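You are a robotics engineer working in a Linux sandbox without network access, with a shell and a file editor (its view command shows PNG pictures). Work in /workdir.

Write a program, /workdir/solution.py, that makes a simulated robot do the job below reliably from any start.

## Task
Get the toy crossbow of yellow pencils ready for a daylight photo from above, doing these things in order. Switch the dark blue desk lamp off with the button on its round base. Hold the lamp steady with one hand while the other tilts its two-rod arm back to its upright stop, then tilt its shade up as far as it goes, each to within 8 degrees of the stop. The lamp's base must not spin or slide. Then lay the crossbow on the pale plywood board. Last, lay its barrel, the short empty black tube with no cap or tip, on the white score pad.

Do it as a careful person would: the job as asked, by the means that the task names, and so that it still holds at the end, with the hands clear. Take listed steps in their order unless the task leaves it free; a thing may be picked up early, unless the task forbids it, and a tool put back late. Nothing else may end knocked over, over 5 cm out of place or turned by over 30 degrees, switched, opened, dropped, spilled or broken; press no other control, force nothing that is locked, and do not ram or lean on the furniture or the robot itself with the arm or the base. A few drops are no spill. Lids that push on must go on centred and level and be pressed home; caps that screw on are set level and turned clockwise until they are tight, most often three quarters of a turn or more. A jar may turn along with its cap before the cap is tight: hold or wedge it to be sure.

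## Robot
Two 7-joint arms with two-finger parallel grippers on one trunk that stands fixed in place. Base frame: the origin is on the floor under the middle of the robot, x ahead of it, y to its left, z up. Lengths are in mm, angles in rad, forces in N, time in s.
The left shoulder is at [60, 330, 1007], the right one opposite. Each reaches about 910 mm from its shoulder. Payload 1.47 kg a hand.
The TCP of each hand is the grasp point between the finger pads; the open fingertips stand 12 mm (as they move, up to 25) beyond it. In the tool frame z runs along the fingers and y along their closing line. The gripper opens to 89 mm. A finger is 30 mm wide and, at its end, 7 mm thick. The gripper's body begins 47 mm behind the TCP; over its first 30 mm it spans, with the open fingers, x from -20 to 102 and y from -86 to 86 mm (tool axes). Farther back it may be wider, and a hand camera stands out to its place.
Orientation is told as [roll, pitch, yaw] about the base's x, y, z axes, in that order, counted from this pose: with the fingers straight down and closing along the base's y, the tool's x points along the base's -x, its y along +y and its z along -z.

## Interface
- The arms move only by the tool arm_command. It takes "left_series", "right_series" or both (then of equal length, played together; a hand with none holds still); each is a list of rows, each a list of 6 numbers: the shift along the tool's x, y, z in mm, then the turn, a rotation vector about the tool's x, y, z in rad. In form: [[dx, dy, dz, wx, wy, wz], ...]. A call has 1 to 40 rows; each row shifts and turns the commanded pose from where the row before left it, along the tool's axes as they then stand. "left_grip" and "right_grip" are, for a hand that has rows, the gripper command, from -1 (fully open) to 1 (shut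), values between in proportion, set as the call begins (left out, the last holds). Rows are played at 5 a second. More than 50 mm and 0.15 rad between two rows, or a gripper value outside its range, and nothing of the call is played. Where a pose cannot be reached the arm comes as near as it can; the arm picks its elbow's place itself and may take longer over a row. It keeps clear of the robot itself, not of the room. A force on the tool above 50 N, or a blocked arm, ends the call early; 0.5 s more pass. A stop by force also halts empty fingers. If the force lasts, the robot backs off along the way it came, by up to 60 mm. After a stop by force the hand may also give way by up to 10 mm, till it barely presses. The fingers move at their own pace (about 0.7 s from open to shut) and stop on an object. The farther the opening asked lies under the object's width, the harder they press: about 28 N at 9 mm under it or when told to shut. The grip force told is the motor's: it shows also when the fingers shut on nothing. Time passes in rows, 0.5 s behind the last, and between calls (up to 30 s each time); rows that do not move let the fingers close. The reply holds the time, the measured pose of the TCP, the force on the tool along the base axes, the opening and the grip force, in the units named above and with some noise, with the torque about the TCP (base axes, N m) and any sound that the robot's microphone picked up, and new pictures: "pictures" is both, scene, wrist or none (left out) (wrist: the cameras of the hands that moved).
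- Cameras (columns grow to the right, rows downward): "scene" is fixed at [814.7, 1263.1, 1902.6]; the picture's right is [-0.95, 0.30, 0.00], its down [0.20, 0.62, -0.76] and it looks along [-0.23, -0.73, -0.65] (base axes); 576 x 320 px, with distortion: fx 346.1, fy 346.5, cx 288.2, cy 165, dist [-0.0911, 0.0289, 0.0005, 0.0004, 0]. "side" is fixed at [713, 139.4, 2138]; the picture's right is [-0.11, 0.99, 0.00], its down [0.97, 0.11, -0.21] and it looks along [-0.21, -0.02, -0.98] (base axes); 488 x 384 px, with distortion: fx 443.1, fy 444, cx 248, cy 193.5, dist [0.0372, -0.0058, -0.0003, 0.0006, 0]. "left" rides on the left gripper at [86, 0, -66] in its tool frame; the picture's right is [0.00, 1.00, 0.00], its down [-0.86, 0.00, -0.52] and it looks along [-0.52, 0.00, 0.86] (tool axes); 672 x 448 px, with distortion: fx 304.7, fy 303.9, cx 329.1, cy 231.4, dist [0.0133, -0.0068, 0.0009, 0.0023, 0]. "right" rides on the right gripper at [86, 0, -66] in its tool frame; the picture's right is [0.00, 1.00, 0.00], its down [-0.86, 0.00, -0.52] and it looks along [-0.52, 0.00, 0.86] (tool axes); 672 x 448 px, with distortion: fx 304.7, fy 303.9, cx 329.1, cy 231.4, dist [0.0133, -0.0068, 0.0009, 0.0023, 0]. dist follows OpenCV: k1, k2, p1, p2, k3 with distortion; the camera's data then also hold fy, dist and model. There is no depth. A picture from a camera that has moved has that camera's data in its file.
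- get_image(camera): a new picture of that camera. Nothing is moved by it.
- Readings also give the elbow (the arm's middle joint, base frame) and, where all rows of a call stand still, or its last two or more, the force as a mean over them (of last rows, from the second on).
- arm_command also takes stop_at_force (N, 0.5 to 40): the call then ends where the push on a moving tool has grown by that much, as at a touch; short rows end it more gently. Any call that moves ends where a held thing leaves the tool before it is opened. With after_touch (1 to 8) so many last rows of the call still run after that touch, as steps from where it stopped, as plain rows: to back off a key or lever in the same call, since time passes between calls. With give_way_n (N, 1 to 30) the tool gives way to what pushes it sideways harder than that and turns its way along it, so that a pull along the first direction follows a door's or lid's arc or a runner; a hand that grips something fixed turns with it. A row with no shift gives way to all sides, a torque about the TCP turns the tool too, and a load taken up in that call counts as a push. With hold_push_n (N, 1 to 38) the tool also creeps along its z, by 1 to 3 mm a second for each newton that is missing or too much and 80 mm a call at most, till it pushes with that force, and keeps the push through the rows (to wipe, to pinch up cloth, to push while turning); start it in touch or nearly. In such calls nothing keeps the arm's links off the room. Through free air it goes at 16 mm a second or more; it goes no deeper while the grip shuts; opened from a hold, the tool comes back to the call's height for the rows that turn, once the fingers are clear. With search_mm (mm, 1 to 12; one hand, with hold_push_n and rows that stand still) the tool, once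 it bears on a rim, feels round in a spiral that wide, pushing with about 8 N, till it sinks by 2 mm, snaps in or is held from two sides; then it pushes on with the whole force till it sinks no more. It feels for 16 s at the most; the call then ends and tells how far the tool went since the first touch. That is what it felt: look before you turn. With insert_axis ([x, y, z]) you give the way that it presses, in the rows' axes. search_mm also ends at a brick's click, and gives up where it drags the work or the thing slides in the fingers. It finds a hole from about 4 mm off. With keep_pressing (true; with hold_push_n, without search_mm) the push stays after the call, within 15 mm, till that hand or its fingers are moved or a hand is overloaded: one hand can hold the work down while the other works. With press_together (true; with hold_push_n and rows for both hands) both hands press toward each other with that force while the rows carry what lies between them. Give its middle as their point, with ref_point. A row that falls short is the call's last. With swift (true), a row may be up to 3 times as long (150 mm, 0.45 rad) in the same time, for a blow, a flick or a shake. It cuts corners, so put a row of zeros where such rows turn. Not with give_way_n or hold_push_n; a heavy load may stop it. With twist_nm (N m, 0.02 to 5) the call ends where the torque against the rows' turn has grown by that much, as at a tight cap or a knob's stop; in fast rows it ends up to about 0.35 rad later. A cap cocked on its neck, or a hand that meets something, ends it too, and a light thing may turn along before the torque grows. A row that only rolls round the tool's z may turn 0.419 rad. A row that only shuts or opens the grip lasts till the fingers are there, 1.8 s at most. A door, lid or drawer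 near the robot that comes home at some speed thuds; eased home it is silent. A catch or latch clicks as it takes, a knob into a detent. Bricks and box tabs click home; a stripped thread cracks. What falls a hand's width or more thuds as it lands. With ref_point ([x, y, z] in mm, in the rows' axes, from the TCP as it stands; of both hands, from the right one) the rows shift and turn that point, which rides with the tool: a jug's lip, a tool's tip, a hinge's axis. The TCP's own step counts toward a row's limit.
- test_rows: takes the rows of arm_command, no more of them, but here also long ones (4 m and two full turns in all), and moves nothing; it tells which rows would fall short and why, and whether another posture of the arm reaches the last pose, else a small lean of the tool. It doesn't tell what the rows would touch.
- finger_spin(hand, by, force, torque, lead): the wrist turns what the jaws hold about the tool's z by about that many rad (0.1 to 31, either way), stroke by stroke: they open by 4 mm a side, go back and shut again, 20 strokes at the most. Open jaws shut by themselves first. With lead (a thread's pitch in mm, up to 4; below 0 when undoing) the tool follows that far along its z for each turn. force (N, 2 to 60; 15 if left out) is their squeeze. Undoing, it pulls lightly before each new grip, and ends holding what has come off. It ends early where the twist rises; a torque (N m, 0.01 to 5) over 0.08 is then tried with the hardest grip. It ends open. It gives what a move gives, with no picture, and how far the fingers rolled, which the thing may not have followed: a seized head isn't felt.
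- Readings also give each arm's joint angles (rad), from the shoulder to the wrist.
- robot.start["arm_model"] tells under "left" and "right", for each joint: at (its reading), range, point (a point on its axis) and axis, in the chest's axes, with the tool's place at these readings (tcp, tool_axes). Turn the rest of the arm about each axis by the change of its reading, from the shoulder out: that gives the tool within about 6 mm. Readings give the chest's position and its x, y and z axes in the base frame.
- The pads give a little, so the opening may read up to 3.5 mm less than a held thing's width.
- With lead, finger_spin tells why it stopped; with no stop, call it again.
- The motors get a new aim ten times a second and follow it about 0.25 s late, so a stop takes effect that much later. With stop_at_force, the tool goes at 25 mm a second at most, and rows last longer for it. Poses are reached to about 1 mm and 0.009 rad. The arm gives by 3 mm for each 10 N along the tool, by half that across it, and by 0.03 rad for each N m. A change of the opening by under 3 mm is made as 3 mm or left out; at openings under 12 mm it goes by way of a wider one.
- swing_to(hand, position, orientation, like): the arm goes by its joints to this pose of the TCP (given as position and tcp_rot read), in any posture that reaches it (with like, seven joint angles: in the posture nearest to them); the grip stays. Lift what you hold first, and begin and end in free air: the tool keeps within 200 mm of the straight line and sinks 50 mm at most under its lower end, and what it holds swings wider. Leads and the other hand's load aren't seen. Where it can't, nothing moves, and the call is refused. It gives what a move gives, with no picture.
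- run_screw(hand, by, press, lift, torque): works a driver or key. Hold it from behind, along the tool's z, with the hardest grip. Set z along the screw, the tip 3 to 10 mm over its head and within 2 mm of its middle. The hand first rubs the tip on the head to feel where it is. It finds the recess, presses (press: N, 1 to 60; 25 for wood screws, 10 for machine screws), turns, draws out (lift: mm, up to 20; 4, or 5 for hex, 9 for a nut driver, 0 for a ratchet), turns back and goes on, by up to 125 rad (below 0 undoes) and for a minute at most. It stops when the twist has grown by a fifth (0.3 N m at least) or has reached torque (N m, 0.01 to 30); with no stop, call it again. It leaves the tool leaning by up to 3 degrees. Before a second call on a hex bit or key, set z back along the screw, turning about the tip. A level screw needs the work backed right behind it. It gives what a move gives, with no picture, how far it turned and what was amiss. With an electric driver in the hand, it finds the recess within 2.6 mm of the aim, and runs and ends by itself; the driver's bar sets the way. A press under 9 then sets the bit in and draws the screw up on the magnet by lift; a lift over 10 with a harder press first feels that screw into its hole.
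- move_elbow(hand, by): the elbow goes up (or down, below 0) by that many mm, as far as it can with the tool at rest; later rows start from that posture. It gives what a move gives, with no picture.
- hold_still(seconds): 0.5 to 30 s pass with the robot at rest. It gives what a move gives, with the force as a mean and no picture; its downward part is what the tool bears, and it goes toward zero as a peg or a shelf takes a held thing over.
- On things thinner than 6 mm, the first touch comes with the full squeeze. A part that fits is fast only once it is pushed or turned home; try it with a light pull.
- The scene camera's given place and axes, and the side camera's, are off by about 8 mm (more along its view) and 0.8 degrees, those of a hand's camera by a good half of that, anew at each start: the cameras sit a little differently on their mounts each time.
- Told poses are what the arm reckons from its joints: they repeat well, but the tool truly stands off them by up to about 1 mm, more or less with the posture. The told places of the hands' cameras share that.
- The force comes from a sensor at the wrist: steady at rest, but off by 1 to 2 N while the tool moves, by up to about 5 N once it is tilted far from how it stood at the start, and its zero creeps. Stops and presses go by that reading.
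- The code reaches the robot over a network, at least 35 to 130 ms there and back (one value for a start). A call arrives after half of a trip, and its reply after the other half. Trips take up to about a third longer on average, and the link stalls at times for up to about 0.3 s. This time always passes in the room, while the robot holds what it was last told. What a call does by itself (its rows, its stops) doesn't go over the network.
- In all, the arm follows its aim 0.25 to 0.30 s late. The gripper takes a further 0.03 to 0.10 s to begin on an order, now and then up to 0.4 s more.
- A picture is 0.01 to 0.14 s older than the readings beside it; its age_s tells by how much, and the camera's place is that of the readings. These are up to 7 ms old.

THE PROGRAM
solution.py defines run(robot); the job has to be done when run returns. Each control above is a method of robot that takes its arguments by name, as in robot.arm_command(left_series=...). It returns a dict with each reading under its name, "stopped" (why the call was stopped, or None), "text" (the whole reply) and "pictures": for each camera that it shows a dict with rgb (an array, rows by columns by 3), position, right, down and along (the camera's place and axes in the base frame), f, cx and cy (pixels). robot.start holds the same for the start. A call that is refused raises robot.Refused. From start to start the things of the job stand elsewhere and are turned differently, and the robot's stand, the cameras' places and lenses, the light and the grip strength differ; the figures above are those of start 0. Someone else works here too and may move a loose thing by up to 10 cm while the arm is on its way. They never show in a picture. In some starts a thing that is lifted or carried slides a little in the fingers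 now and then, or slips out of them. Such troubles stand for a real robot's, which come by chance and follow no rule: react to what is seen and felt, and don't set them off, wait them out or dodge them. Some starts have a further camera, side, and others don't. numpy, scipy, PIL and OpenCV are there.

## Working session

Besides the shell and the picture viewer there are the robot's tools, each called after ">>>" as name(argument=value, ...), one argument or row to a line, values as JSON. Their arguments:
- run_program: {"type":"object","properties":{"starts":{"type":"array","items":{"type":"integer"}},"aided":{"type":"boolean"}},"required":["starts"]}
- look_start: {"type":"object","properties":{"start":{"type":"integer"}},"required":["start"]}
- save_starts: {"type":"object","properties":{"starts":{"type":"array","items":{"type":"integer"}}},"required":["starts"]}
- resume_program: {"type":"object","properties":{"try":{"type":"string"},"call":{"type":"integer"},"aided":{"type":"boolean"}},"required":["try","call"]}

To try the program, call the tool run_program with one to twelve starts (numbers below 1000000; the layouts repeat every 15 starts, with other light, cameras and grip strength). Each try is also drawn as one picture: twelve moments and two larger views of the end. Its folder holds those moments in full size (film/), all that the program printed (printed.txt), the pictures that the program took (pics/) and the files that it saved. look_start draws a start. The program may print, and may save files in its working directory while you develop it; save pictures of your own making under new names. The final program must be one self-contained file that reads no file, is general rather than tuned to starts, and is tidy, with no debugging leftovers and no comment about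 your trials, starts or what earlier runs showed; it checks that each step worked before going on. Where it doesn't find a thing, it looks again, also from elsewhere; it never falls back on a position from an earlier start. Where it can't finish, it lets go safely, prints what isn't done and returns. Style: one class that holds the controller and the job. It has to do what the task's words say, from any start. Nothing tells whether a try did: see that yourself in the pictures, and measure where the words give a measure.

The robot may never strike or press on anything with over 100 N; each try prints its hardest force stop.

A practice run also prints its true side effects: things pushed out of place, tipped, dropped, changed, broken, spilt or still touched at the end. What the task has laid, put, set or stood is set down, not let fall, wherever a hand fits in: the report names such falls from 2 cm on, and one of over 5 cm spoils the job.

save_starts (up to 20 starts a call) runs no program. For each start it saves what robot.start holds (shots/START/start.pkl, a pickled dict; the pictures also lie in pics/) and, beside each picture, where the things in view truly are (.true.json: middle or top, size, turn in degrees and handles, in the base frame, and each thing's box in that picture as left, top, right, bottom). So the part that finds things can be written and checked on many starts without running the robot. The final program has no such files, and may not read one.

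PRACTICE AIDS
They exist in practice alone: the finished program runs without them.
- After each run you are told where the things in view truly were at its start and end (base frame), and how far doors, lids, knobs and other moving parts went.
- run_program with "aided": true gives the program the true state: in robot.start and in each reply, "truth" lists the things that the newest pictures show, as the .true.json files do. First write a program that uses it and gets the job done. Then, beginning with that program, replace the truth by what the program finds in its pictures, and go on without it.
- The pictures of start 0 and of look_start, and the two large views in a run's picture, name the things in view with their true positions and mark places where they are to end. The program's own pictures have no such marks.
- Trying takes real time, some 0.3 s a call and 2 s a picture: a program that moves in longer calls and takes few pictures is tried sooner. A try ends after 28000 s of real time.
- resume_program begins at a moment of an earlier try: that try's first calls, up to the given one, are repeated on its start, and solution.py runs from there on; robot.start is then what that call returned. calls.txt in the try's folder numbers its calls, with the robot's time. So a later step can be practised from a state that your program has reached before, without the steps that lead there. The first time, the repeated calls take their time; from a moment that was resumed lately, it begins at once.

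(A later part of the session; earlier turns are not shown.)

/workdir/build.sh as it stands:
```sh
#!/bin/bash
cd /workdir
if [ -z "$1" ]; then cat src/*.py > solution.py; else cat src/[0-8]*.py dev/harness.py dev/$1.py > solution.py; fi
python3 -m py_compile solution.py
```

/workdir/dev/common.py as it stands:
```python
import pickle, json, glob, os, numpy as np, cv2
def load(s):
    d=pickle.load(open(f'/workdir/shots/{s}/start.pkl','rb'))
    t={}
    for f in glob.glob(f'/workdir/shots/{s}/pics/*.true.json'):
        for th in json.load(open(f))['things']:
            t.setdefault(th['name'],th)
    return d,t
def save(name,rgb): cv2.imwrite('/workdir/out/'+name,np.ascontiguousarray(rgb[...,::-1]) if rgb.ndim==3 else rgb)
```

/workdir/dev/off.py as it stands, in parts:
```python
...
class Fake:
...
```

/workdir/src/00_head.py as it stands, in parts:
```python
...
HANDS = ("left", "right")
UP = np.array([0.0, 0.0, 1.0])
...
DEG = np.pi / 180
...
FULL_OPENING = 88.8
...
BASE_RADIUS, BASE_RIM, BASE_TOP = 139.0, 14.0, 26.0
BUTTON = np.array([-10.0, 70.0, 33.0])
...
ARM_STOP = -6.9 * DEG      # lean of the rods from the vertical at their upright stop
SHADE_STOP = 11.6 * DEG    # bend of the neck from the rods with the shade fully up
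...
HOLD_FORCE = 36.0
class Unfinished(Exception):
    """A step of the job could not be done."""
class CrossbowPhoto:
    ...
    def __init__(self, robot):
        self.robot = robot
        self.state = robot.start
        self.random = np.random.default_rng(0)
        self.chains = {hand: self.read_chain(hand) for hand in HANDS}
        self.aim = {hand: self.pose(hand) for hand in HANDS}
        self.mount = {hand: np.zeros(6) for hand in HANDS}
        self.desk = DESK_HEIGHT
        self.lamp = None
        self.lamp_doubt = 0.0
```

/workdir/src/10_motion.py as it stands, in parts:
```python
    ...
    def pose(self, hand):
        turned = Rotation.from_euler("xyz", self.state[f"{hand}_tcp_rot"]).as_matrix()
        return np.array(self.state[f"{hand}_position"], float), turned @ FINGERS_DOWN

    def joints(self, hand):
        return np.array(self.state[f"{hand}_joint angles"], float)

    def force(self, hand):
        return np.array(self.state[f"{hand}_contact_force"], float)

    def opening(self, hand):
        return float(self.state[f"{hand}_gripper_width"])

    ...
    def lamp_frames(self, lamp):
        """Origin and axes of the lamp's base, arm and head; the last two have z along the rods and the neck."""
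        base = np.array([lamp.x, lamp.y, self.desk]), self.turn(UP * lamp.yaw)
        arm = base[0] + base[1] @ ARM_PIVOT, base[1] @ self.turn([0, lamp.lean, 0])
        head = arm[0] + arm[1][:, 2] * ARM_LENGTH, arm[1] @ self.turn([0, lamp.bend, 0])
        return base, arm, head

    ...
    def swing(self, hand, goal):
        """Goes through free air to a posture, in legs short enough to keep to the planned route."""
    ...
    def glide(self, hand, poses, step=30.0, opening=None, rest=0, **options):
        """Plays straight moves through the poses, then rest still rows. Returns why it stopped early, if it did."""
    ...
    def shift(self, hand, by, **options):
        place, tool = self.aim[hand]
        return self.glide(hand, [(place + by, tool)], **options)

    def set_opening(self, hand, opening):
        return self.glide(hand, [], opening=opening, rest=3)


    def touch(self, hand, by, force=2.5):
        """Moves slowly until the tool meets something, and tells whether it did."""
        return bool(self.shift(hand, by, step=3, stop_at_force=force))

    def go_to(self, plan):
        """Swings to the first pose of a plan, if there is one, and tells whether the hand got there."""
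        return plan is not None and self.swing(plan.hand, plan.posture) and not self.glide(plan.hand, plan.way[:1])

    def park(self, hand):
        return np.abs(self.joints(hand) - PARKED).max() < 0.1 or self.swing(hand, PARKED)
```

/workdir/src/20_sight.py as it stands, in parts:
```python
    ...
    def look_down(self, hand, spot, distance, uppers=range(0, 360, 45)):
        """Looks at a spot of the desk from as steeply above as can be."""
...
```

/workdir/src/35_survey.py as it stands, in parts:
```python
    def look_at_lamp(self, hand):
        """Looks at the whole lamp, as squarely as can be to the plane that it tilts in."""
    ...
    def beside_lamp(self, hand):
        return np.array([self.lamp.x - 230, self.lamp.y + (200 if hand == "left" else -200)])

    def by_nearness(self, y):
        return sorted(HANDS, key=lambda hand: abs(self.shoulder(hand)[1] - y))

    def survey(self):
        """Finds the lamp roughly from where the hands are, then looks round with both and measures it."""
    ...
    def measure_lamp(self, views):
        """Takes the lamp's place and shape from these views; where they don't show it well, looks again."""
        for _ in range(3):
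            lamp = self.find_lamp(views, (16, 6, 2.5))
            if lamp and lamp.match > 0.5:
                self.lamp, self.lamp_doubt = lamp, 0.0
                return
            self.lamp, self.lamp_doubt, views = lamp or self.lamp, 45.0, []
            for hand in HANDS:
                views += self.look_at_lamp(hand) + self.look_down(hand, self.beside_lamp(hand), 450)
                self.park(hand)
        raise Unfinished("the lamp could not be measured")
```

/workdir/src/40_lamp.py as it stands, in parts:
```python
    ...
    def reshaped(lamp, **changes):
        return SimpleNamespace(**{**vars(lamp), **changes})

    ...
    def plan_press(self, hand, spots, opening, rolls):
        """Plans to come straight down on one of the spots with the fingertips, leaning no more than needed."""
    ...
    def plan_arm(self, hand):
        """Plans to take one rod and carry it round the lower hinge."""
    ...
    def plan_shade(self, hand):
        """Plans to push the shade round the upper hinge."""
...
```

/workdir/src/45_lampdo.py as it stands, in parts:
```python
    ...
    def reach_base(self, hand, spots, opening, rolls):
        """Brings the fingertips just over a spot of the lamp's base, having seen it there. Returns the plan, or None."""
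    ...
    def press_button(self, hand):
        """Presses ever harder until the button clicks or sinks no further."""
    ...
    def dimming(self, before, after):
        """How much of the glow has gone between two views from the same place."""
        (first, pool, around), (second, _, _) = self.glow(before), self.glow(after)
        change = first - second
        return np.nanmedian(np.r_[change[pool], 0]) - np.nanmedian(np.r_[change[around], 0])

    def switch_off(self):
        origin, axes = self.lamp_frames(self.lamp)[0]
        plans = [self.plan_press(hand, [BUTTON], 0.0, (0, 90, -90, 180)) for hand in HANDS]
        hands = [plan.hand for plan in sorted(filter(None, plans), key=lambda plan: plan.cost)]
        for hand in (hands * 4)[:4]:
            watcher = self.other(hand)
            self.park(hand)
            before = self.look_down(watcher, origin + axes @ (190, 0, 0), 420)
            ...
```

```bash
cd /workdir && python3 - <<'E'
p='/workdir/src/45_lampdo.py'; s=open(p).read()
s=s[:s.index("    def switch_off(self):")]
s+='''    def switch_off(self):
        plans = [self.plan_press(hand, [BUTTON], 0.0, (0, 90, -90, 180)) for hand in HANDS]
        for hand in [plan.hand for plan in sorted(filter(None, plans), key=lambda plan: plan.cost)]:
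            views = self.look_down(hand, self.beside_lamp(hand), 420)
            posture = self.joints(hand)
            while 0 < len(views) < 4 and self.press_button(hand) and self.swing(hand, posture):
                self.set_opening(hand, FULL_OPENING)
                views.append(self.look(hand))
                if self.dimming(*views[-2:]) > 0.08:
                    self.park(hand)
                    return
            self.park(hand)
        raise Unfinished("the lamp was not seen to go off")

    # ------------------------------------------------------------------ lamp: tilting

    def hold_lamp(self, hand):
        """Presses down the front of the base, which would lift as the lamp is pushed back.

        The arm gives under the load and would drag the base along, so the aim follows any sideways force.
        """
        plan = self.reach_base(hand, [(78, side, BASE_TOP) for side in (-15, 15)], 30.0, (0, 180))
        if plan is None:
            return False
        rest = self.force(hand)
        if not self.touch(hand, -UP * 18):
            self.glide(hand, plan.way[:1])
            return False
        self.hold = SimpleNamespace(hand=hand, eased=np.zeros(3))
        for push in (10, 18, 27, HOLD_FORCE, HOLD_FORCE, HOLD_FORCE):
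            ease = (self.force(hand) - rest) * (0.45, 0.45, 0)
            self.hold.eased += ease
            self.shift(hand, ease, step=2, rest=6, hold_push_n=push, keep_pressing=True,
                       insert_axis=(-UP @ self.aim[hand][1]).tolist())
        self.hold.place = self.pose(hand)[0]
        return self.force(hand)[2] - rest[2] > 0.7 * HOLD_FORCE

    def release_lamp(self):
        if self.hold:
            hand, eased, self.hold = self.hold.hand, self.hold.eased, None
            self.shift(hand, UP * HOLD_FORCE - eased, step=8)
            self.shift(hand, UP * 50, step=20, rest=1)
            self.aim[hand] = self.pose(hand)

    def base_gives(self):
        """Whether the holding hand feels the base rise or slide."""
        moved = self.pose(self.hold.hand)[0] - self.hold.place
        return moved[2] > 0.9 or np.linalg.norm(moved[:2]) > 1.8

    def tilt(self, plan, hinge, stop, fine):
        """Moves a hinge of the lamp along a plan, and feels for the stop in fine steps over the last degrees."""
        hand, part = plan.hand, ("lean", "bend").index(hinge) + 1
        start = max(getattr(self.lamp, hinge) - 1.5 * DEG, stop + 3 * DEG)
        coarse = np.linspace(start, stop + 3 * DEG, int((start - stop) / (6 * DEG)) + 1)
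        pushes = []
        for angle in np.r_[coarse, np.arange(stop + 3 * DEG - fine, stop - 4 * fine, -fine)]:
            if self.glide(hand, [plan.pose_at(angle)], step=5, rest=2, stop_at_force=20):
                break
            setattr(self.lamp, hinge, max(angle, stop))
            pushes.append(self.force(hand) @ self.lamp_frames(self.lamp)[part][1][:, 0])
            if self.base_gives() or (len(pushes) > len(coarse) + 1 and pushes[-1] > np.median(pushes[-5:-1]) + 2.0):
                break
        self.glide(hand, [plan.pose_at(getattr(self.lamp, hinge) + fine / 2)], step=5)

    def tilt_arm(self, hand):
        plan = self.plan_arm(hand)
        self.set_opening(hand, 40.0)
        if not self.go_to(plan):
            return False
        gripped = not self.glide(hand, plan.way[1:2], step=8, stop_at_force=6)
        if gripped:
            self.set_opening(hand, 0.0)
            gripped = 5 < self.opening(hand) < 14
        if gripped:
            self.tilt(plan, "lean", ARM_STOP, 0.7 * DEG)
        self.set_opening(hand, 40.0)
        self.shift(hand, -70 * self.aim[hand][1][:, 2], step=15)
        return gripped and self.lamp.lean < ARM_STOP + 4 * DEG

    def tilt_shade(self, hand):
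        plan = self.plan_shade(hand)
        self.set_opening(hand, 0.0)
        if not self.go_to(plan):
            return
        self.glide(hand, [plan.pose_at(self.lamp.bend, 8.0)], step=10, stop_at_force=6)
        if self.touch(hand, -20 * self.lamp_frames(self.lamp)[2][1][:, 0]):
            self.tilt(plan, "bend", SHADE_STOP, 1.5 * DEG)
        self.shift(hand, 60 * self.lamp_frames(self.lamp)[2][1][:, 0], step=15)

    def tilt_lamp(self):
        """One hand holds the base while the other tilts the arm and then the shade; pictures tell the outcome."""
        first = self.reshaped(self.lamp)
        for attempt in range(4):
            tilter, holder = self.by_nearness(self.lamp.y)[::-1 if attempt == 2 else 1]
            if self.hold_lamp(holder) and (self.lamp.lean < ARM_STOP + 4 * DEG or self.tilt_arm(tilter)):
                self.tilt_shade(tilter)
            self.release_lamp()
            views = []
            for hand in (tilter, holder):
                views += self.look_at_lamp(hand)
                self.park(hand)
            self.measure_lamp(views)
            if self.lamp.lean < ARM_STOP + 4 * DEG and self.lamp.bend < SHADE_STOP + 5 * DEG:
                break
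        else:
            raise Unfinished("the lamp's arm and shade are not both at their stops")
        slid = np.hypot(self.lamp.x - first.x, self.lamp.y - first.y)
        if slid > 10 or np.cos(self.lamp.yaw - first.yaw) < np.cos(5 * DEG):
            print(f"The lamp's base does not stand as it did: it is {slid:.0f} mm from its first place, or turned.")
'''
open(p,'w').write(s)
p='/workdir/src/00_head.py'; s=open(p).read()
s=s.replace("        self.lamp_doubt = 0.0\n","        self.lamp_doubt = 0.0\n        self.hold = None\n")
open(p,'w').write(s)
p='/workdir/src/35_survey.py'; s=open(p).read()
s=s.replace("lamp = self.find_lamp(views, (16, 6, 2.5))","lamp = views and self.find_lamp(views, (16, 6, 2.5))")
open(p,'w').write(s)
E
cat > dev/harness.py <<'E'

import pickle, time, re
np.set_printoptions(precision=2,suppress=True,linewidth=170)
re_plain=re.compile(r'^(clock|(left|right)_(position|tcp_rot|contact_force|wrist_torque|gripper_width|grip_force|joint angles|elbow)|chest \w+):|.*joints allow a turn|.*mean force|.*picture|.*still pressing')
class Dev(CrossbowPhoto):
    verbose=True; count=0; T={}; phase='start'; keep=True
    def note(self,*a): print(f"[{self.state.get('clock',0):.0f}]",*a)
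    def call(self,hand,control,/,**a):
        r=super().call(hand,control,**a); l=self.state; h=hand
        extra=[x[:110] for x in l['text'].split('\n') if not re_plain.match(x)]
        if self.verbose or extra:
            print(f"    {control[:3]} {h[0]} t={l['clock']:.0f} p={l[h+'_position']} F={l[h+'_contact_force']} w={l[h+'_gripper_width']}", (f"hold={np.round(self.pose(self.hold.hand)[0]-self.hold.place,1)} {self.force(self.hold.hand)}" if self.hold and hasattr(self.hold,'place') else ''), {k:v for k,v in a.items() if k in('stop_at_force','hold_push_n')} or '', extra or '', ('dq=%.2f'%np.abs(np.array(a['like'])-self.joints(h)).max()) if 'like' in a else '')
        return r
    def read_view(self,camera,picture):
        v=super().read_view(camera,picture); self.T={**self.T,**{t['name']:t for t in self.state.get('truth') or []}}
        v.number=self.count; self.count+=1
        if self.keep:
            pickle.dump(dict(camera=camera,picture=picture,state={k:x for k,x in self.state.items() if k not in('pictures','truth')},truth=self.T,phase=self.phase,mount=self.mount,desk=self.desk,lamp=self.lamp and vars(self.lamp)),open(f'v{v.number:03d}.pkl','wb'))
        return v
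    def true_lamp(self,T):
        return SimpleNamespace(x=T['desk lamp']['centre'][0],y=T['desk lamp']['centre'][1],yaw=(T['desk lamp']['yaw']-90)*DEG,lean=(T['lamp arm']['now']+18.1)*DEG,bend=SHADE_STOP+(T['lamp head']['now']+50)*DEG)
    def lamp_text(self,l):
        if l is None: return 'None'
        s='%.1f %.1f yaw %.1f lean %.1f bend %.1f match %.2f'%(l.x,l.y,l.yaw/DEG%360,l.lean/DEG,l.bend/DEG,l.match)
        try: t=self.true_lamp(self.T); s+=' | err %.1f %.1f yaw %.1f lean %.1f bend %.1f'%(l.x-t.x,l.y-t.y,((l.yaw-t.yaw)/DEG+180)%360-180,(l.lean-t.lean)/DEG,(l.bend-t.bend)/DEG)
        except KeyError: pass
        return s
    def find_lamp(self,views,*a):
        l=super().find_lamp(views,*a); self.note('find_lamp',[getattr(v,'number',None) for v in views],self.lamp_text(l)); return l
    def calibrate(self,views):
        r=super().calibrate(views); self.note('calib n',len(r)//2,'med %.2f'%np.median(r),'desk %.1f'%self.desk,*[np.r_[m[:3],m[3:]/DEG] for m in self.mount.values()]); return r
    def choose(self,hand,*a,**k):
        t0=time.process_time(); p=super().choose(hand,*a,**k)
        if self.verbose or p is None: self.note('  choose',sys._getframe(1).f_code.co_name,hand,p and ('#%d cost %.2f gap %.0f ag %.2f'%(p.index,p.cost,p.gap,p.agility),p.posture),'%.1fs'%(time.process_time()-t0))
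        return p
    def route(self,hand,goal):
        t0=time.process_time(); r=super().route(hand,goal)
        if r is None or len(r)>1: self.note('  route',hand,r and len(r),'%.1fs'%(time.process_time()-t0))
        return r
import sys
def traced(name):
    def f(self,*a,**k):
        r=getattr(CrossbowPhoto,name)(self,*a,**k); self.note(name,*[x for x in a if isinstance(x,str)],'->',r if isinstance(r,(bool,np.bool_,float,str)) else ''); return r
    setattr(Dev,name,f)
for n in('dimming','lamp_in_place','press_button','hold_lamp','tilt_arm','tilt_shade','release_lamp','switch_off','tilt_lamp'): traced(n)
E
cat >> dev/off.py <<'E'
Dev.keep=False
def rv(run,n,c=None):
    r=pickle.load(open(f'{run}/v{n:03d}.pkl','rb'))
    if c is None:
        r0=pickle.load(open(f'{run}/v000.pkl','rb')); c=Dev(Fake(r0['state']))
    c.state=r['state']; c.mount=r['mount']; c.desk=r['desk']; c.lamp=r['lamp'] and SimpleNamespace(**r['lamp']); c.T=r['truth']
    v=c.read_view(r['camera'],r['picture']); v.truth=r['truth']; v.phase=r['phase']; v.number=n
    return c,v
def nviews(run): return len(glob.glob(run+'/v[0-9]*.pkl'))
E
cat > dev/ex6.py <<'E'

def run(robot):
    c=Dev(robot)
    c.survey(); c.phase='off'; c.switch_off(); c.phase='tilt'; c.tilt_lamp()
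E
./build.sh ex6 && python3 - <<'E'
import sys; sys.path.insert(0,'/workdir/dev')
from off import *
# dry run of the survey's planning with a robot that just goes there
class Dry(Dev):
    def call(self,hand,control,/,**a):
        if control=='swing_to':
            self.state=dict(self.state); q=np.array(a['like']); self.state[hand+'_joint angles']=q; self.state[hand+'_position']=a['position']; self.state[hand+'_tcp_rot']=a['orientation']; self.aim[hand]=self.pose(hand); print('     swing',hand,np.round(a['position']),q)
        self.state['stopped']=None
    def look(self,h): return None
for s in(0,1,8):
    d,t=load(s); c=Dry(Fake(d)); c.lamp=c.true_lamp(t); c.lamp_doubt=45
    for hand in c.by_nearness(c.lamp.y):
        print(len(c.look_at_lamp(hand)),len(c.look_down(hand, c.beside_lamp(hand), 420, (135, 180, 225, -45, 0, 45))),len(c.look_down(hand, c.beside_lamp(hand), 250, (90, 270))),c.park(hand))
E
```

```text
[0]   choose look_from left ('#64 cost 0.86 gap 172 ag 0.21', array([-1.01,  0.75,  0.11,  0.96,  1.24,  2.2 , -1.83])) 0.1s
[0]   route left 2 0.0s
     swing left [ 413.  354. 1367.] [-0.7   0.13  0.12  0.84  0.9   2.36 -1.96]
     swing left [ 393.  529. 1409.] [-1.31  0.24  0.22  0.88  1.3   2.28 -1.72]
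     swing left [ 532.  595. 1167.] [-1.01  0.75  0.11  0.96  1.24  2.2  -1.83]
[0]   choose look_from left ('#2 cost -0.73 gap 81 ag 0.36', array([-0.45,  0.13,  0.03,  1.55,  0.14,  1.84, -2.76])) 0.0s
     swing left [ 458.  468. 1076.] [-0.45  0.13  0.03  1.55  0.14  1.84 -2.76]
[0]   choose look_from left ('#1 cost -0.71 gap 126 ag 0.45', array([-0.78, -0.02,  0.19,  2.24,  0.37,  1.17, -2.34])) 0.0s
     swing left [420. 483. 906.] [-0.78 -0.02  0.19  2.24  0.37  1.17 -2.34]
     swing left [ 129.  638. 1180.] [-1.35 -0.5   0.    1.9   0.    1.7   0.  ]
1 1 1 True
[0]   choose look_from right ('#76 cost 0.33 gap 172 ag 0.38', array([-0.16,  0.36,  0.05,  1.54,  1.4 ,  1.63, -1.92])) 0.1s
     swing right [ 472.  -94. 1183.] [ 0.2   0.04 -0.11  1.6   0.88  1.75 -2.13]
     swing right [ 630. -148. 1167.] [-0.16  0.36  0.05  1.54  1.4   1.63 -1.92]
[0]   choose look_from right ('#0 cost -0.67 gap 81 ag 0.34', array([ 0.38,  0.19,  0.14,  1.53,  0.36,  1.54, -1.87])) 0.1s
     swing right [ 458.   -8. 1076.] [ 0.38  0.19  0.14  1.53  0.36  1.54 -1.87]
[0]   choose look_from right ('#0 cost -0.76 gap 127 ag 0.36', array([ 0.62, -0.04, -0.01,  2.35,  0.55,  0.67, -1.38])) 0.0s
     swing right [420. -23. 906.] [ 0.62 -0.04 -0.01  2.35  0.55  0.67 -1.38]
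     swing right [ 476. -435. 1050.] [-0.37 -0.27 -0.01  2.12  0.27  1.18 -0.69]
     swing right [ 129. -639. 1180.] [-1.35 -0.5   0.    1.9   0.    1.7   0.  ]
1 1 1 True
[0]   choose look_from left ('#52 cost 1.29 gap 151 ag 0.31', array([-0.94,  0.54, -0.38,  1.31,  1.38,  2.29, -2.  ])) 0.1s
[0]   route left 2 0.0s
     swing left [ 353.  378. 1366.] [-0.53 -0.06 -0.26  1.1   0.96  2.42 -2.04]
     swing left [ 309.  561. 1409.] [-1.23  0.03 -0.25  1.21  1.42  2.37 -1.87]
     swing left [ 441.  657. 1167.] [-0.94  0.54 -0.38  1.31  1.38  2.29 -2.  ]
[0]   choose look_from left ('#3 cost -0.71 gap 80 ag 0.45', array([-1.06, -0.28,  0.16,  2.05,  0.45,  1.43, -1.76])) 0.1s
     swing left [ 382.  568. 1076.] [-1.06 -0.28  0.16  2.05  0.45  1.43 -1.76]
[0]   choose look_from left ('#1 cost -0.70 gap 112 ag 0.42', array([-0.95,  0.18,  0.21,  2.  ,  0.27,  1.26, -2.44])) 0.0s
     swing left [420. 583. 906.] [-0.95  0.18  0.21  2.    0.27  1.26 -2.44]
     swing left [ 129.  638. 1181.] [-1.35 -0.5   0.    1.9   0.    1.7   0.  ]
1 1 1 True
[0]   choose look_from right ('#76 cost 0.35 gap 172 ag 0.38', array([ 0.  ,  0.36,  0.1 ,  1.56,  1.45,  1.43, -1.9 ])) 0.1s
     swing right [ 466.  -28. 1190.] [ 0.32  0.04 -0.08  1.61  0.91  1.61 -2.12]
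     swing right [ 630.  -48. 1167.] [ 0.    0.36  0.1   1.56  1.45  1.43 -1.9 ]
[0]   choose look_from right ('#5 cost -0.67 gap 81 ag 0.41', array([ 0.92, -0.12,  0.02,  2.  , -0.07,  0.87,  0.19])) 0.1s
     swing right [ 382.   92. 1076.] [ 0.92 -0.12  0.02  2.   -0.07  0.87  0.19]
[0]   choose look_from right ('#0 cost -0.70 gap 127 ag 0.34', array([ 0.81,  0.15, -0.03,  2.14,  0.51,  0.63, -1.18])) 0.0s
     swing right [420.  77. 906.] [ 0.81  0.15 -0.03  2.14  0.51  0.63 -1.18]
     swing right [ 517. -414. 1058.] [-0.27 -0.17 -0.02  2.02  0.25  1.16 -0.59]
     swing right [ 129. -638. 1180.] [-1.35 -0.5   0.    1.9   0.    1.7   0.  ]
1 1 1 True
[0]   choose look_from right ('#52 cost 1.27 gap 172 ag 0.37', array([-0.78,  0.33, -0.44,  1.6 ,  1.3 ,  2.2 , -2.08])) 0.1s
[0]   route right 2 0.0s
     swing right [ 341. -368. 1357.] [-0.46 -0.17 -0.3   1.27  0.92  2.36 -2.1 ]
     swing right [ 309. -522. 1398.] [-1.08 -0.16 -0.31  1.48  1.35  2.28 -1.95]
     swing right [ 441. -597. 1167.] [-0.78  0.33 -0.44  1.6   1.3   2.2  -2.08]
[0]   choose look_from right ('#5 cost -0.76 gap 81 ag 0.47', array([-0.86, -0.43,  0.09,  2.19,  0.44,  1.39, -1.65])) 0.0s
     swing right [ 382. -508. 1076.] [-0.86 -0.43  0.09  2.19  0.44  1.39 -1.65]
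[0]   choose look_from right ('#0 cost -0.71 gap 118 ag 0.44', array([-0.47,  0.06, -0.19,  2.15,  0.35,  1.21, -2.4 ])) 0.0s
     swing right [ 420. -523.  906.] [-0.47  0.06 -0.19  2.15  0.35  1.21 -2.4 ]
     swing right [ 129. -638. 1180.] [-1.35 -0.5   0.    1.9   0.    1.7   0.  ]
1 1 1 True
[0]   choose look_from left ('#76 cost 0.36 gap 172 ag 0.38', array([-0.11,  0.35,  0.09,  1.56,  1.42,  1.54, -1.91])) 0.1s
     swing left [ 436.   46. 1196.] [ 0.33 -0.   -0.1   1.61  0.85  1.72 -2.07]
     swing left [ 630.  108. 1167.] [-0.11  0.35  0.09  1.56  1.42  1.54 -1.91]
[0]   choose look_from left ('#3 cost -0.70 gap 81 ag 0.43', array([ 0.86, -0.28, -0.  ,  2.16, -0.04,  0.86,  0.09])) 0.0s
     swing left [ 382.  -32. 1076.] [ 0.86 -0.28 -0.    2.16 -0.04  0.86  0.09]
[0]   choose look_from left ('#1 cost -0.61 gap 127 ag 0.34', array([ 0.47,  0.04,  0.21,  2.28,  0.52,  0.64, -1.29])) 0.0s
     swing left [420. -17. 906.] [ 0.47  0.04  0.21  2.28  0.52  0.64 -1.29]
     swing left [ 493.  427. 1051.] [-0.44 -0.23  0.11  2.09  0.26  1.17 -0.64]
     swing left [ 129.  638. 1181.] [-1.35 -0.5   0.    1.9   0.    1.7   0.  ]
1 1 1 True
```

>>> run_program(
  starts=[1,2,5,8],
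  aided=true,
)

```text
start 1: the program crashed; ended at 319 s after 151 calls; force stops 0; side effects: none; picture: runs/007_start1/film.png
truly, at the start (base frame, mm): lamp button middle [660.0, 260.0, 779.0], slid to -0.0 (shut 0.0, open 3.0); desk lamp middle [650.0, 330.0, 863.0], turned -90.0 degrees; lamp arm middle [644.0, 330.0, 1061.0], turned to 15.3 degrees (shut -25.0, open 35.0); lamp head middle [461.0, 331.0, 1161.0], turned to 0.0 degrees (shut -50.0, open 25.0); pencil crossbow middle [628.0, 647.0, 760.0], turned -90.0 degrees; plywood board middle [391.0, 586.0, 756.0], turned -22.0 degrees; pen barrel middle [342.0, 38.0, 754.0], turned -59.0 degrees; score pad middle [300.0, 395.0, 753.0], turned 132.0 degrees
truly, at the end (base frame, mm): lamp button middle [660.0, 260.0, 779.0], slid to -0.0 (shut 0.0, open 3.0); desk lamp middle [650.0, 330.0, 863.0], turned -90.0 degrees; lamp arm middle [643.0, 330.0, 1060.0], turned to 15.9 degrees (shut -25.0, open 35.0); lamp head middle [459.0, 331.0, 1157.0], turned to 0.7 degrees (shut -50.0, open 25.0); pencil crossbow middle [628.0, 647.0, 760.0], turned -90.0 degrees; plywood board middle [391.0, 586.0, 756.0], turned -22.0 degrees; pen barrel middle [342.0, 38.0, 754.0], turned -59.0 degrees; score pad middle [300.0, 395.0, 753.0], turned 132.0 degrees
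truly, parts that move: lamp button slides from 0 (shut) to 3 (open) mm: -0 at the start, -0 to 0.8 on the way, -0 at the end; lamp arm turns from -25 (shut) to 35 (open) degrees: 15.3 at the start, 15.3 to 17.1 on the way, 15.9 at the end; lamp head turns from -50 (shut) to 25 (open) degrees: 0 at the start, 0 to 0.7 on the way, 0.7 at the end; clothes peg trigger turns from 0 (shut) to 19 (open) degrees: -0 at the start, -0 to -0 on the way, -0 at the end; spring balance hook slides from 0 (shut) to 62 (open) mm: 0 at the start, 0 to 0 on the way, 0 at the end; kitchen scale tare button slides from 0 (shut) to 2 (open) mm: -0 at the start, -0 to -0 on the way, -0 at the end
r t=294 p=[575.0, 321.9, 802.5] F=[-1.8, -1.8, 3.6] w=31.7   ['stops so far: 4', 'stopped in row 5 (right hand): the held thing left the tool; the commanded pose is now the measured one'] 
    arm r t=296 p=[574.6, 322.9, 850.5] F=[-0.4, -0.2, 0.4] w=29.9   ['stops so far: 4'] 
[296] release_lamp -> 
[296]   choose look_from left ('#52 cost 1.13 gap 173 ag 0.33', array([-1.26,  0.51,  0.1 ,  1.33,  1.2 ,  2.14, -1.97])) 0.1s
    arm l t=298 p=[583.0, 425.7, 1098.9] F=[0.3, 0.2, 0.1] w=88.9   ['stops so far: 4'] 
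    swi l t=302 p=[440.6, 656.3, 1166.2] F=[0.1, -0.2, 0.5] w=88.9   ['stops so far: 4'] dq=0.01
    arm l t=302 p=[441.0, 656.7, 1166.1] F=[0.2, -0.2, 0.3] w=88.9   ['stops so far: 4'] 
    swi l t=306 p=[129.1, 637.8, 1180.5] F=[0.1, -0.5, -0.1] w=88.9   ['stops so far: 4'] dq=0.03
[306]   choose look_from right ('#76 cost 0.38 gap 173 ag 0.38', array([ 0.05,  0.36,  0.03,  1.56,  1.47,  1.45, -1.9 ])) 0.1s
    arm r t=308 p=[574.7, 322.7, 850.4] F=[-0.3, -0.1, 0.1] w=88.9   ['stops so far: 4'] 
[308]   route right 2 0.1s
    swi r t=310 p=[447.6, 104.9, 995.1] F=[-0.3, 0.0, 0.1] w=88.9   ['stops so far: 4'] dq=0.01
    swi r t=312 p=[629.6, -48.1, 1165.3] F=[-0.3, -0.1, 0.1] w=88.9   ['stops so far: 4'] dq=0.00
    arm r t=314 p=[630.0, -49.2, 1165.5] F=[-0.3, -0.4, -0.1] w=88.9   ['stops so far: 4'] 
    swi r t=316 p=[379.3, -574.4, 1161.5] F=[-0.2, -0.3, 0.4] w=88.9   ['stops so far: 4'] dq=0.06
    swi r t=319 p=[129.8, -638.2, 1180.4] F=[-0.1, 0.1, 0.3] w=88.9   ['stops so far: 4'] dq=0.05
[319] find_lamp [23, 24] 649.7 330.0 yaw 181.7 lean 33.7 bend 64.7 match 0.68 | err -0.3 0.0 yaw 1.7 lean -0.3 bend 2.4
Traceback (most recent call last):
  File "solution.py", line 954, in run
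    c.survey(); c.phase='off'; c.switch_off(); c.phase='tilt'; c.tilt_lamp()
                                                               ~~~~~~~~~~~^^
  File "solution.py", line 948, in f
    r=getattr(CrossbowPhoto,name)(self,*a,**k); self.note(name,*[x for x in a if isinstance(x,str)],'->',r if isinstance(r,(bool,np.bool_,float,str)) else ''); return r
  File "solution.py", line 902, in tilt_lamp
    raise Unfinished("the lamp's arm and shade are not both at their stops")
<run_path>.Unfinished: the lamp's arm and shade are not both at their stops

start 2: the program crashed; ended at 374 s after 193 calls; force stops 0; side effects: none; picture: runs/007_start2/film.png
truly, at the start (base frame, mm): lamp button middle [675.0, 208.0, 779.0], slid to -0.0 (shut 0.0, open 3.0); desk lamp middle [664.0, 278.0, 863.0], turned -89.0 degrees; lamp arm middle [657.0, 278.0, 1061.0], turned to 15.2 degrees (shut -25.0, open 35.0); lamp head middle [475.0, 276.0, 1161.0], turned to 0.0 degrees (shut -50.0, open 25.0); pencil crossbow middle [678.0, 547.0, 760.0], turned -90.0 degrees; plywood board middle [370.0, 405.0, 756.0], turned 150.0 degrees; pen barrel middle [544.0, 51.0, 754.0], turned -88.0 degrees; score pad middle [325.0, -16.0, 753.0], turned 64.0 degrees
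truly, at the end (base frame, mm): lamp button middle [676.0, 208.0, 779.0], slid to -0.0 (shut 0.0, open 3.0); desk lamp middle [665.0, 278.0, 863.0], turned -89.0 degrees; lamp arm middle [736.0, 279.0, 1080.0], turned to -23.5 degrees (shut -25.0, open 35.0); lamp head middle [655.0, 279.0, 1271.0], turned to 0.7 degrees (shut -50.0, open 25.0); pencil crossbow middle [678.0, 547.0, 760.0], turned -90.0 degrees; plywood board middle [370.0, 405.0, 756.0], turned 150.0 degrees; pen barrel middle [544.0, 51.0, 754.0], turned -88.0 degrees; score pad middle [325.0, -16.0, 753.0], turned 64.0 degrees
truly, parts that move: lamp button slides from 0 (shut) to 3 (open) mm: -0 at the start, -0 to 1.2 on the way, -0 at the end; lamp arm turns from -25 (shut) to 35 (open) degrees: 15.2 at the start, -25 to 16.3 on the way, -23.5 at the end; lamp head turns from -50 (shut) to 25 (open) degrees: 0 at the start, 0 to 0.7 on the way, 0.7 at the end; clothes peg trigger turns from 0 (shut) to 19 (open) degrees: -0 at the start, -0 to -0 on the way, -0 at the end; spring balance hook slides from 0 (shut) to 62 (open) mm: 0 at the start, 0 to 0 on the way, 0 at the end
-1.2, 30.1] w=29.9  {'hold_push_n': 36.0} ['stops so far: 4'] 
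    arm r t=353 p=[584.6, 279.8, 801.9] F=[-0.6, -0.3, 2.4] w=31.5  {'hold_push_n': 36.0} ['stops so far: 5', 'stopped in row 9 (right hand): the arm was blocked (hand on something outside); the commanded pose is now the '] 
[353] hold_lamp right -> False
    arm r t=354 p=[594.9, 287.1, 836.2] F=[0.6, 0.3, -0.3] w=29.7   ['stops so far: 5'] 
    arm r t=356 p=[595.0, 287.1, 886.8] F=[0.3, 0.3, -0.1] w=29.7   ['stops so far: 5'] 
[356] release_lamp -> 
[356]   choose look_from left ('#52 cost 1.04 gap 173 ag 0.39', array([-1.14,  0.35,  0.02,  1.54,  1.22,  2.09, -2.02])) 0.1s
    swi l t=359 p=[453.9, 606.3, 1165.2] F=[4.4, 1.9, 1.2] w=88.8   ['stops so far: 5'] dq=0.05
    arm l t=360 p=[453.7, 606.4, 1165.6] F=[4.2, 1.8, 1.1] w=88.8   ['stops so far: 5'] 
    swi l t=363 p=[129.2, 638.7, 1180.4] F=[0.1, -0.3, 0.0] w=88.8   ['stops so far: 5'] dq=0.00
[363]   choose look_from right ('#76 cost 0.48 gap 173 ag 0.36', array([ 0.16,  0.41, -0.24,  1.5 ,  1.52,  1.62, -1.9 ])) 0.1s
    arm r t=365 p=[594.9, 287.0, 886.4] F=[0.1, 0.1, -0.2] w=88.8   ['stops so far: 5'] 
    swi r t=368 p=[642.5, -99.5, 1166.3] F=[1.7, 0.3, -0.6] w=88.8   ['stops so far: 5'] dq=0.04
    arm r t=369 p=[642.7, -99.3, 1165.5] F=[1.6, 0.4, -0.7] w=88.8   ['stops so far: 5'] 
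    swi r t=372 p=[366.9, -580.4, 1163.4] F=[0.2, 0.3, -0.2] w=88.8   ['stops so far: 5'] dq=0.05
    swi r t=374 p=[129.9, -637.8, 1180.6] F=[-0.1, -0.4, 0.0] w=88.8   ['stops so far: 5'] dq=0.02
[374] find_lamp [23, 24] 662.6 279.7 yaw 181.6 lean -5.4 bend 57.5 match 0.84 | err -2.4 1.7 yaw 0.6 lean -0.0 bend -4.8
Traceback (most recent call last):
  File "solution.py", line 954, in run
    c.survey(); c.phase='off'; c.switch_off(); c.phase='tilt'; c.tilt_lamp()
                                                               ~~~~~~~~~~~^^
  File "solution.py", line 948, in f
    r=getattr(CrossbowPhoto,name)(self,*a,**k); self.note(name,*[x for x in a if isinstance(x,str)],'->',r if isinstance(r,(bool,np.bool_,float,str)) else ''); return r
  File "solution.py", line 902, in tilt_lamp
    raise Unfinished("the lamp's arm and shade are not both at their stops")
<run_path>.Unfinished: the lamp's arm and shade are not both at their stops

start 5: the program ran to its end; ended at 373 s after 183 calls; force stops 0; side effects: none; picture: runs/007_start5/film.png
truly, at the start (base frame, mm): lamp button middle [710.0, 110.0, 779.0], slid to -0.0 (shut 0.0, open 3.0); desk lamp middle [700.0, 180.0, 863.0], turned -90.0 degrees; lamp arm middle [694.0, 180.0, 1061.0], turned to 15.3 degrees (shut -25.0, open 35.0); lamp head middle [511.0, 181.0, 1161.0], turned to 0.0 degrees (shut -50.0, open 25.0); pencil crossbow middle [678.0, 497.0, 760.0], turned -90.0 degrees; plywood board middle [372.0, 602.0, 756.0], turned 22.0 degrees; pen barrel middle [517.0, -146.0, 754.0], turned 87.0 degrees; score pad middle [428.0, 247.0, 753.0], turned -127.0 degrees
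truly, at the end (base frame, mm): lamp button middle [711.0, 109.0, 779.0], slid to -0.0 (shut 0.0, open 3.0); desk lamp middle [700.0, 179.0, 863.0], turned -90.0 degrees; lamp arm middle [775.0, 180.0, 1080.0], turned to -25.0 degrees (shut -25.0, open 35.0); lamp head middle [777.0, 181.0, 1323.0], turned to -50.0 degrees (shut -50.0, open 25.0); pencil crossbow middle [678.0, 497.0, 760.0], turned -90.0 degrees; plywood board middle [372.0, 602.0, 756.0], turned 22.0 degrees; pen barrel middle [517.0, -146.0, 754.0], turned 87.0 degrees; score pad middle [428.0, 247.0, 753.0], turned -127.0 degrees
truly, parts that move: lamp button slides from 0 (shut) to 3 (open) mm: -0 at the start, -0 to 0.8 on the way, -0 at the end; lamp arm turns from -25 (shut) to 35 (open) degrees: 15.3 at the start, -25 to 16.7 on the way, -25 at the end; lamp head turns from -50 (shut) to 25 (open) degrees: 0 at the start, -50 to 0.6 on the way, -50 at the end; clothes peg trigger turns from 0 (shut) to 19 (open) degrees: -0 at the start, -0 to -0 on the way, -0 at the end; spring balance hook slides from 0 (shut) to 62 (open) mm: 0 at the start, 0 to 0 on the way, 0 at the end
1357.2] F=[-10.2, -1.6, -4.1] w=0.0 hold=[ 0.5 -0.2 -0.2] [-13.5   1.3  34.1] {'stop_at_force': 20} ['stops so far: 3'] 
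    arm l t=344 p=[728.6, 176.9, 1359.0] F=[-10.2, -1.5, -3.2] w=0.0 hold=[ 0.5 -0.2 -0.2] [-13.5   1.2  34.1] {'stop_at_force': 20} ['stops so far: 3'] 
    arm l t=346 p=[730.7, 176.6, 1360.4] F=[-14.5, -1.4, -5.6] w=0.0 hold=[ 0.7 -1.3 -0.4] [-14.5  -0.7  34.8] {'stop_at_force': 20} ['stops so far: 3'] 
    arm l t=347 p=[723.0, 180.3, 1355.3] F=[-0.3, 0.1, -0.1] w=0.0 hold=[ 0.7 -1.3 -0.5] [-14.9  -1.3  34.9]  ['stops so far: 3'] 
    arm l t=349 p=[662.8, 179.1, 1349.6] F=[-0.6, 0.1, 0.0] w=0.0 hold=[ 0.8 -1.3 -0.5] [-14.4  -1.   34.8]  ['stops so far: 3'] 
[349] tilt_shade left -> 
    arm r t=351 p=[628.1, 173.8, 768.7] F=[-2.7, -2.1, 6.9] w=74.9   ['stops so far: 3', 'stopped in row 5 (right hand): the held thing left the tool; the commanded pose is now the measured one'] 
    arm r t=353 p=[627.9, 173.3, 813.9] F=[0.0, -0.5, 0.6] w=29.6   ['stops so far: 3'] 
[353] release_lamp -> 
[353]   choose look_from left ('#64 cost 0.84 gap 172 ag 0.24', array([-0.92,  0.7 ,  0.16,  1.04,  1.24,  2.06, -1.83])) 0.1s
    arm l t=355 p=[663.2, 179.8, 1348.7] F=[-0.5, 0.2, 0.1] w=88.5   ['stops so far: 3'] 
    swi l t=358 p=[642.7, 446.9, 1095.7] F=[-0.3, 0.1, -0.3] w=88.5   ['stops so far: 3'] dq=0.00
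    swi l t=359 p=[582.0, 545.3, 1166.3] F=[-0.8, -0.2, -0.3] w=88.5   ['stops so far: 3'] dq=0.00
    arm l t=360 p=[582.2, 545.2, 1166.3] F=[-0.5, -0.2, -0.3] w=88.5   ['stops so far: 3'] 
    swi l t=363 p=[128.7, 638.7, 1180.0] F=[-0.4, 0.2, 0.0] w=88.5   ['stops so far: 3'] dq=0.04
[363]   choose look_from right ('#76 cost 0.53 gap 172 ag 0.29', array([-0.03,  0.6 , -0.27,  1.22,  1.54,  1.82, -1.84])) 0.1s
    arm r t=365 p=[628.2, 173.4, 814.3] F=[-0.1, -0.3, 0.5] w=88.5   ['stops so far: 3'] 
[365]   route right 2 0.0s
    swi r t=367 p=[534.9, 64.2, 1490.8] F=[-0.4, -0.1, -0.1] w=88.5   ['stops so far: 3'] dq=0.07
    swi r t=368 p=[679.6, -197.7, 1166.5] F=[-0.9, -0.1, 0.7] w=88.5   ['stops so far: 3'] dq=0.05
    arm r t=369 p=[679.7, -197.6, 1166.4] F=[-0.8, -0.2, 0.6] w=88.5   ['stops so far: 3'] 
    swi r t=372 p=[352.1, -604.1, 1170.4] F=[-0.2, -0.3, 0.5] w=88.5   ['stops so far: 3'] dq=0.02
    swi r t=373 p=[129.0, -638.3, 1180.7] F=[-0.2, -0.2, 1.0] w=88.5   ['stops so far: 3'] dq=0.05
[373] find_lamp [23, 24] 699.9 179.1 yaw 181.1 lean -7.0 bend 8.7 match 0.86 | err -0.1 0.1 yaw 1.1 lean -0.1 bend -2.9
[373] tilt_lamp ->

start 8: the program crashed; ended at 330 s after 168 calls; force stops 0; side effects: none; picture: runs/007_start8/film.png
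truly, at the start (base frame, mm): lamp button middle [660.0, -340.0, 779.0], slid to -0.0 (shut 0.0, open 3.0); desk lamp middle [650.0, -270.0, 863.0], turned -90.0 degrees; lamp arm middle [644.0, -270.0, 1061.0], turned to 15.3 degrees (shut -25.0, open 35.0); lamp head middle [461.0, -269.0, 1161.0], turned to 0.0 degrees (shut -50.0, open 25.0); pencil crossbow middle [628.0, 47.0, 760.0], turned -90.0 degrees; plywood board middle [385.0, 45.0, 756.0], turned 85.0 degrees; pen barrel middle [331.0, -600.0, 754.0], turned -97.0 degrees; score pad middle [305.0, -276.0, 753.0], turned 114.0 degrees
truly, at the end (base frame, mm): lamp button middle [660.0, -340.0, 779.0], slid to -0.0 (shut 0.0, open 3.0); desk lamp middle [650.0, -270.0, 863.0], turned -90.0 degrees; lamp arm middle [724.0, -270.0, 1080.0], turned to -24.5 degrees (shut -25.0, open 35.0); lamp head middle [647.0, -269.0, 1273.0], turned to 0.5 degrees (shut -50.0, open 25.0); pencil crossbow middle [628.0, 47.0, 760.0], turned -90.0 degrees; plywood board middle [385.0, 45.0, 756.0], turned 85.0 degrees; pen barrel middle [331.0, -600.0, 754.0], turned -97.0 degrees; score pad middle [305.0, -276.0, 753.0], turned 114.0 degrees
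truly, parts that move: lamp button slides from 0 (shut) to 3 (open) mm: -0 at the start, -0 to 0.9 on the way, -0 at the end; lamp arm turns from -25 (shut) to 35 (open) degrees: 15.3 at the start, -25 to 16.6 on the way, -24.5 at the end; lamp head turns from -50 (shut) to 25 (open) degrees: 0 at the start, 0 to 0.5 on the way, 0.5 at the end; spring balance hook slides from 0 (shut) to 62 (open) mm: 0 at the start, 0 to 0 on the way, 0 at the end; clothes peg trigger turns from 0 (shut) to 19 (open) degrees: -0 at the start, -0 to -0 on the way, -0 at the end; red target paddle turns from 0 (shut) to 92 (open) degrees: -0 at the start, -0 to -0 on the way, -0 at the end; kitchen scale tare button slides from 0 (shut) to 2 (open) mm: -0 at the start, -0 to -0 on the way, -0 at the end; blue target paddle turns from 0 (shut) to 92 (open) degrees: -0 at the start, -0 to -0 on the way, -0 at the end
 (left hand): the held thing left the tool; the commanded pose is now the measured one'] 
[309] hold_lamp left -> False
    arm l t=310 p=[583.0, -275.7, 836.9] F=[0.7, 0.2, -0.3] w=30.4   ['stops so far: 3'] 
    arm l t=312 p=[582.9, -275.6, 887.1] F=[0.6, 0.4, 0.4] w=30.4   ['stops so far: 3'] 
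[312] release_lamp -> 
[312]   choose look_from right ('#52 cost 1.08 gap 172 ag 0.41', array([-1.19,  0.31,  0.06,  1.6 ,  1.2 ,  2.08, -2.04])) 0.1s
    swi r t=314 p=[372.2, -599.3, 1144.6] F=[0.5, 0.6, -0.1] w=88.4   ['stops so far: 3'] dq=0.07
    swi r t=316 p=[442.3, -598.2, 1166.9] F=[0.7, 0.2, 0.3] w=88.4   ['stops so far: 3'] dq=0.03
    arm r t=317 p=[441.9, -598.1, 1167.2] F=[0.6, 0.4, 0.2] w=88.4   ['stops so far: 3'] 
    swi r t=319 p=[240.8, -626.1, 1146.4] F=[0.1, 0.5, -0.1] w=88.4   ['stops so far: 3'] dq=0.00
    swi r t=321 p=[129.4, -638.9, 1180.5] F=[-0.4, 0.5, -0.4] w=88.4   ['stops so far: 3'] dq=0.04
[321]   choose look_from left ('#76 cost 0.53 gap 172 ag 0.36', array([ 0.26,  0.38, -0.39,  1.55,  1.55,  1.67, -1.92])) 0.1s
    arm l t=322 p=[583.0, -275.5, 886.8] F=[0.4, 0.4, -0.2] w=88.8   ['stops so far: 3'] 
    swi l t=325 p=[631.4, 107.9, 1167.3] F=[0.6, 0.2, -0.3] w=88.8   ['stops so far: 3'] dq=0.03
    arm l t=326 p=[631.5, 107.3, 1166.4] F=[0.5, 0.4, -0.3] w=88.8   ['stops so far: 3'] 
    swi l t=329 p=[359.6, 578.0, 1161.6] F=[0.7, -0.2, 0.3] w=88.8   ['stops so far: 3'] dq=0.04
    swi l t=330 p=[128.9, 638.2, 1180.4] F=[0.1, 0.7, 0.5] w=88.8   ['stops so far: 3'] dq=0.03
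[330] find_lamp [23, 24] 650.7 -268.4 yaw 178.9 lean -6.5 bend 60.6 match 0.82 | err 0.7 1.6 yaw -1.1 lean -0.1 bend -1.5
Traceback (most recent call last):
  File "solution.py", line 954, in run
    c.survey(); c.phase='off'; c.switch_off(); c.phase='tilt'; c.tilt_lamp()
                                                               ~~~~~~~~~~~^^
  File "solution.py", line 948, in f
    r=getattr(CrossbowPhoto,name)(self,*a,**k); self.note(name,*[x for x in a if isinstance(x,str)],'->',r if isinstance(r,(bool,np.bool_,float,str)) else ''); return r
  File "solution.py", line 902, in tilt_lamp
    raise Unfinished("the lamp's arm and shade are not both at their stops")
<run_path>.Unfinished: the lamp's arm and shade are not both at their stops
```

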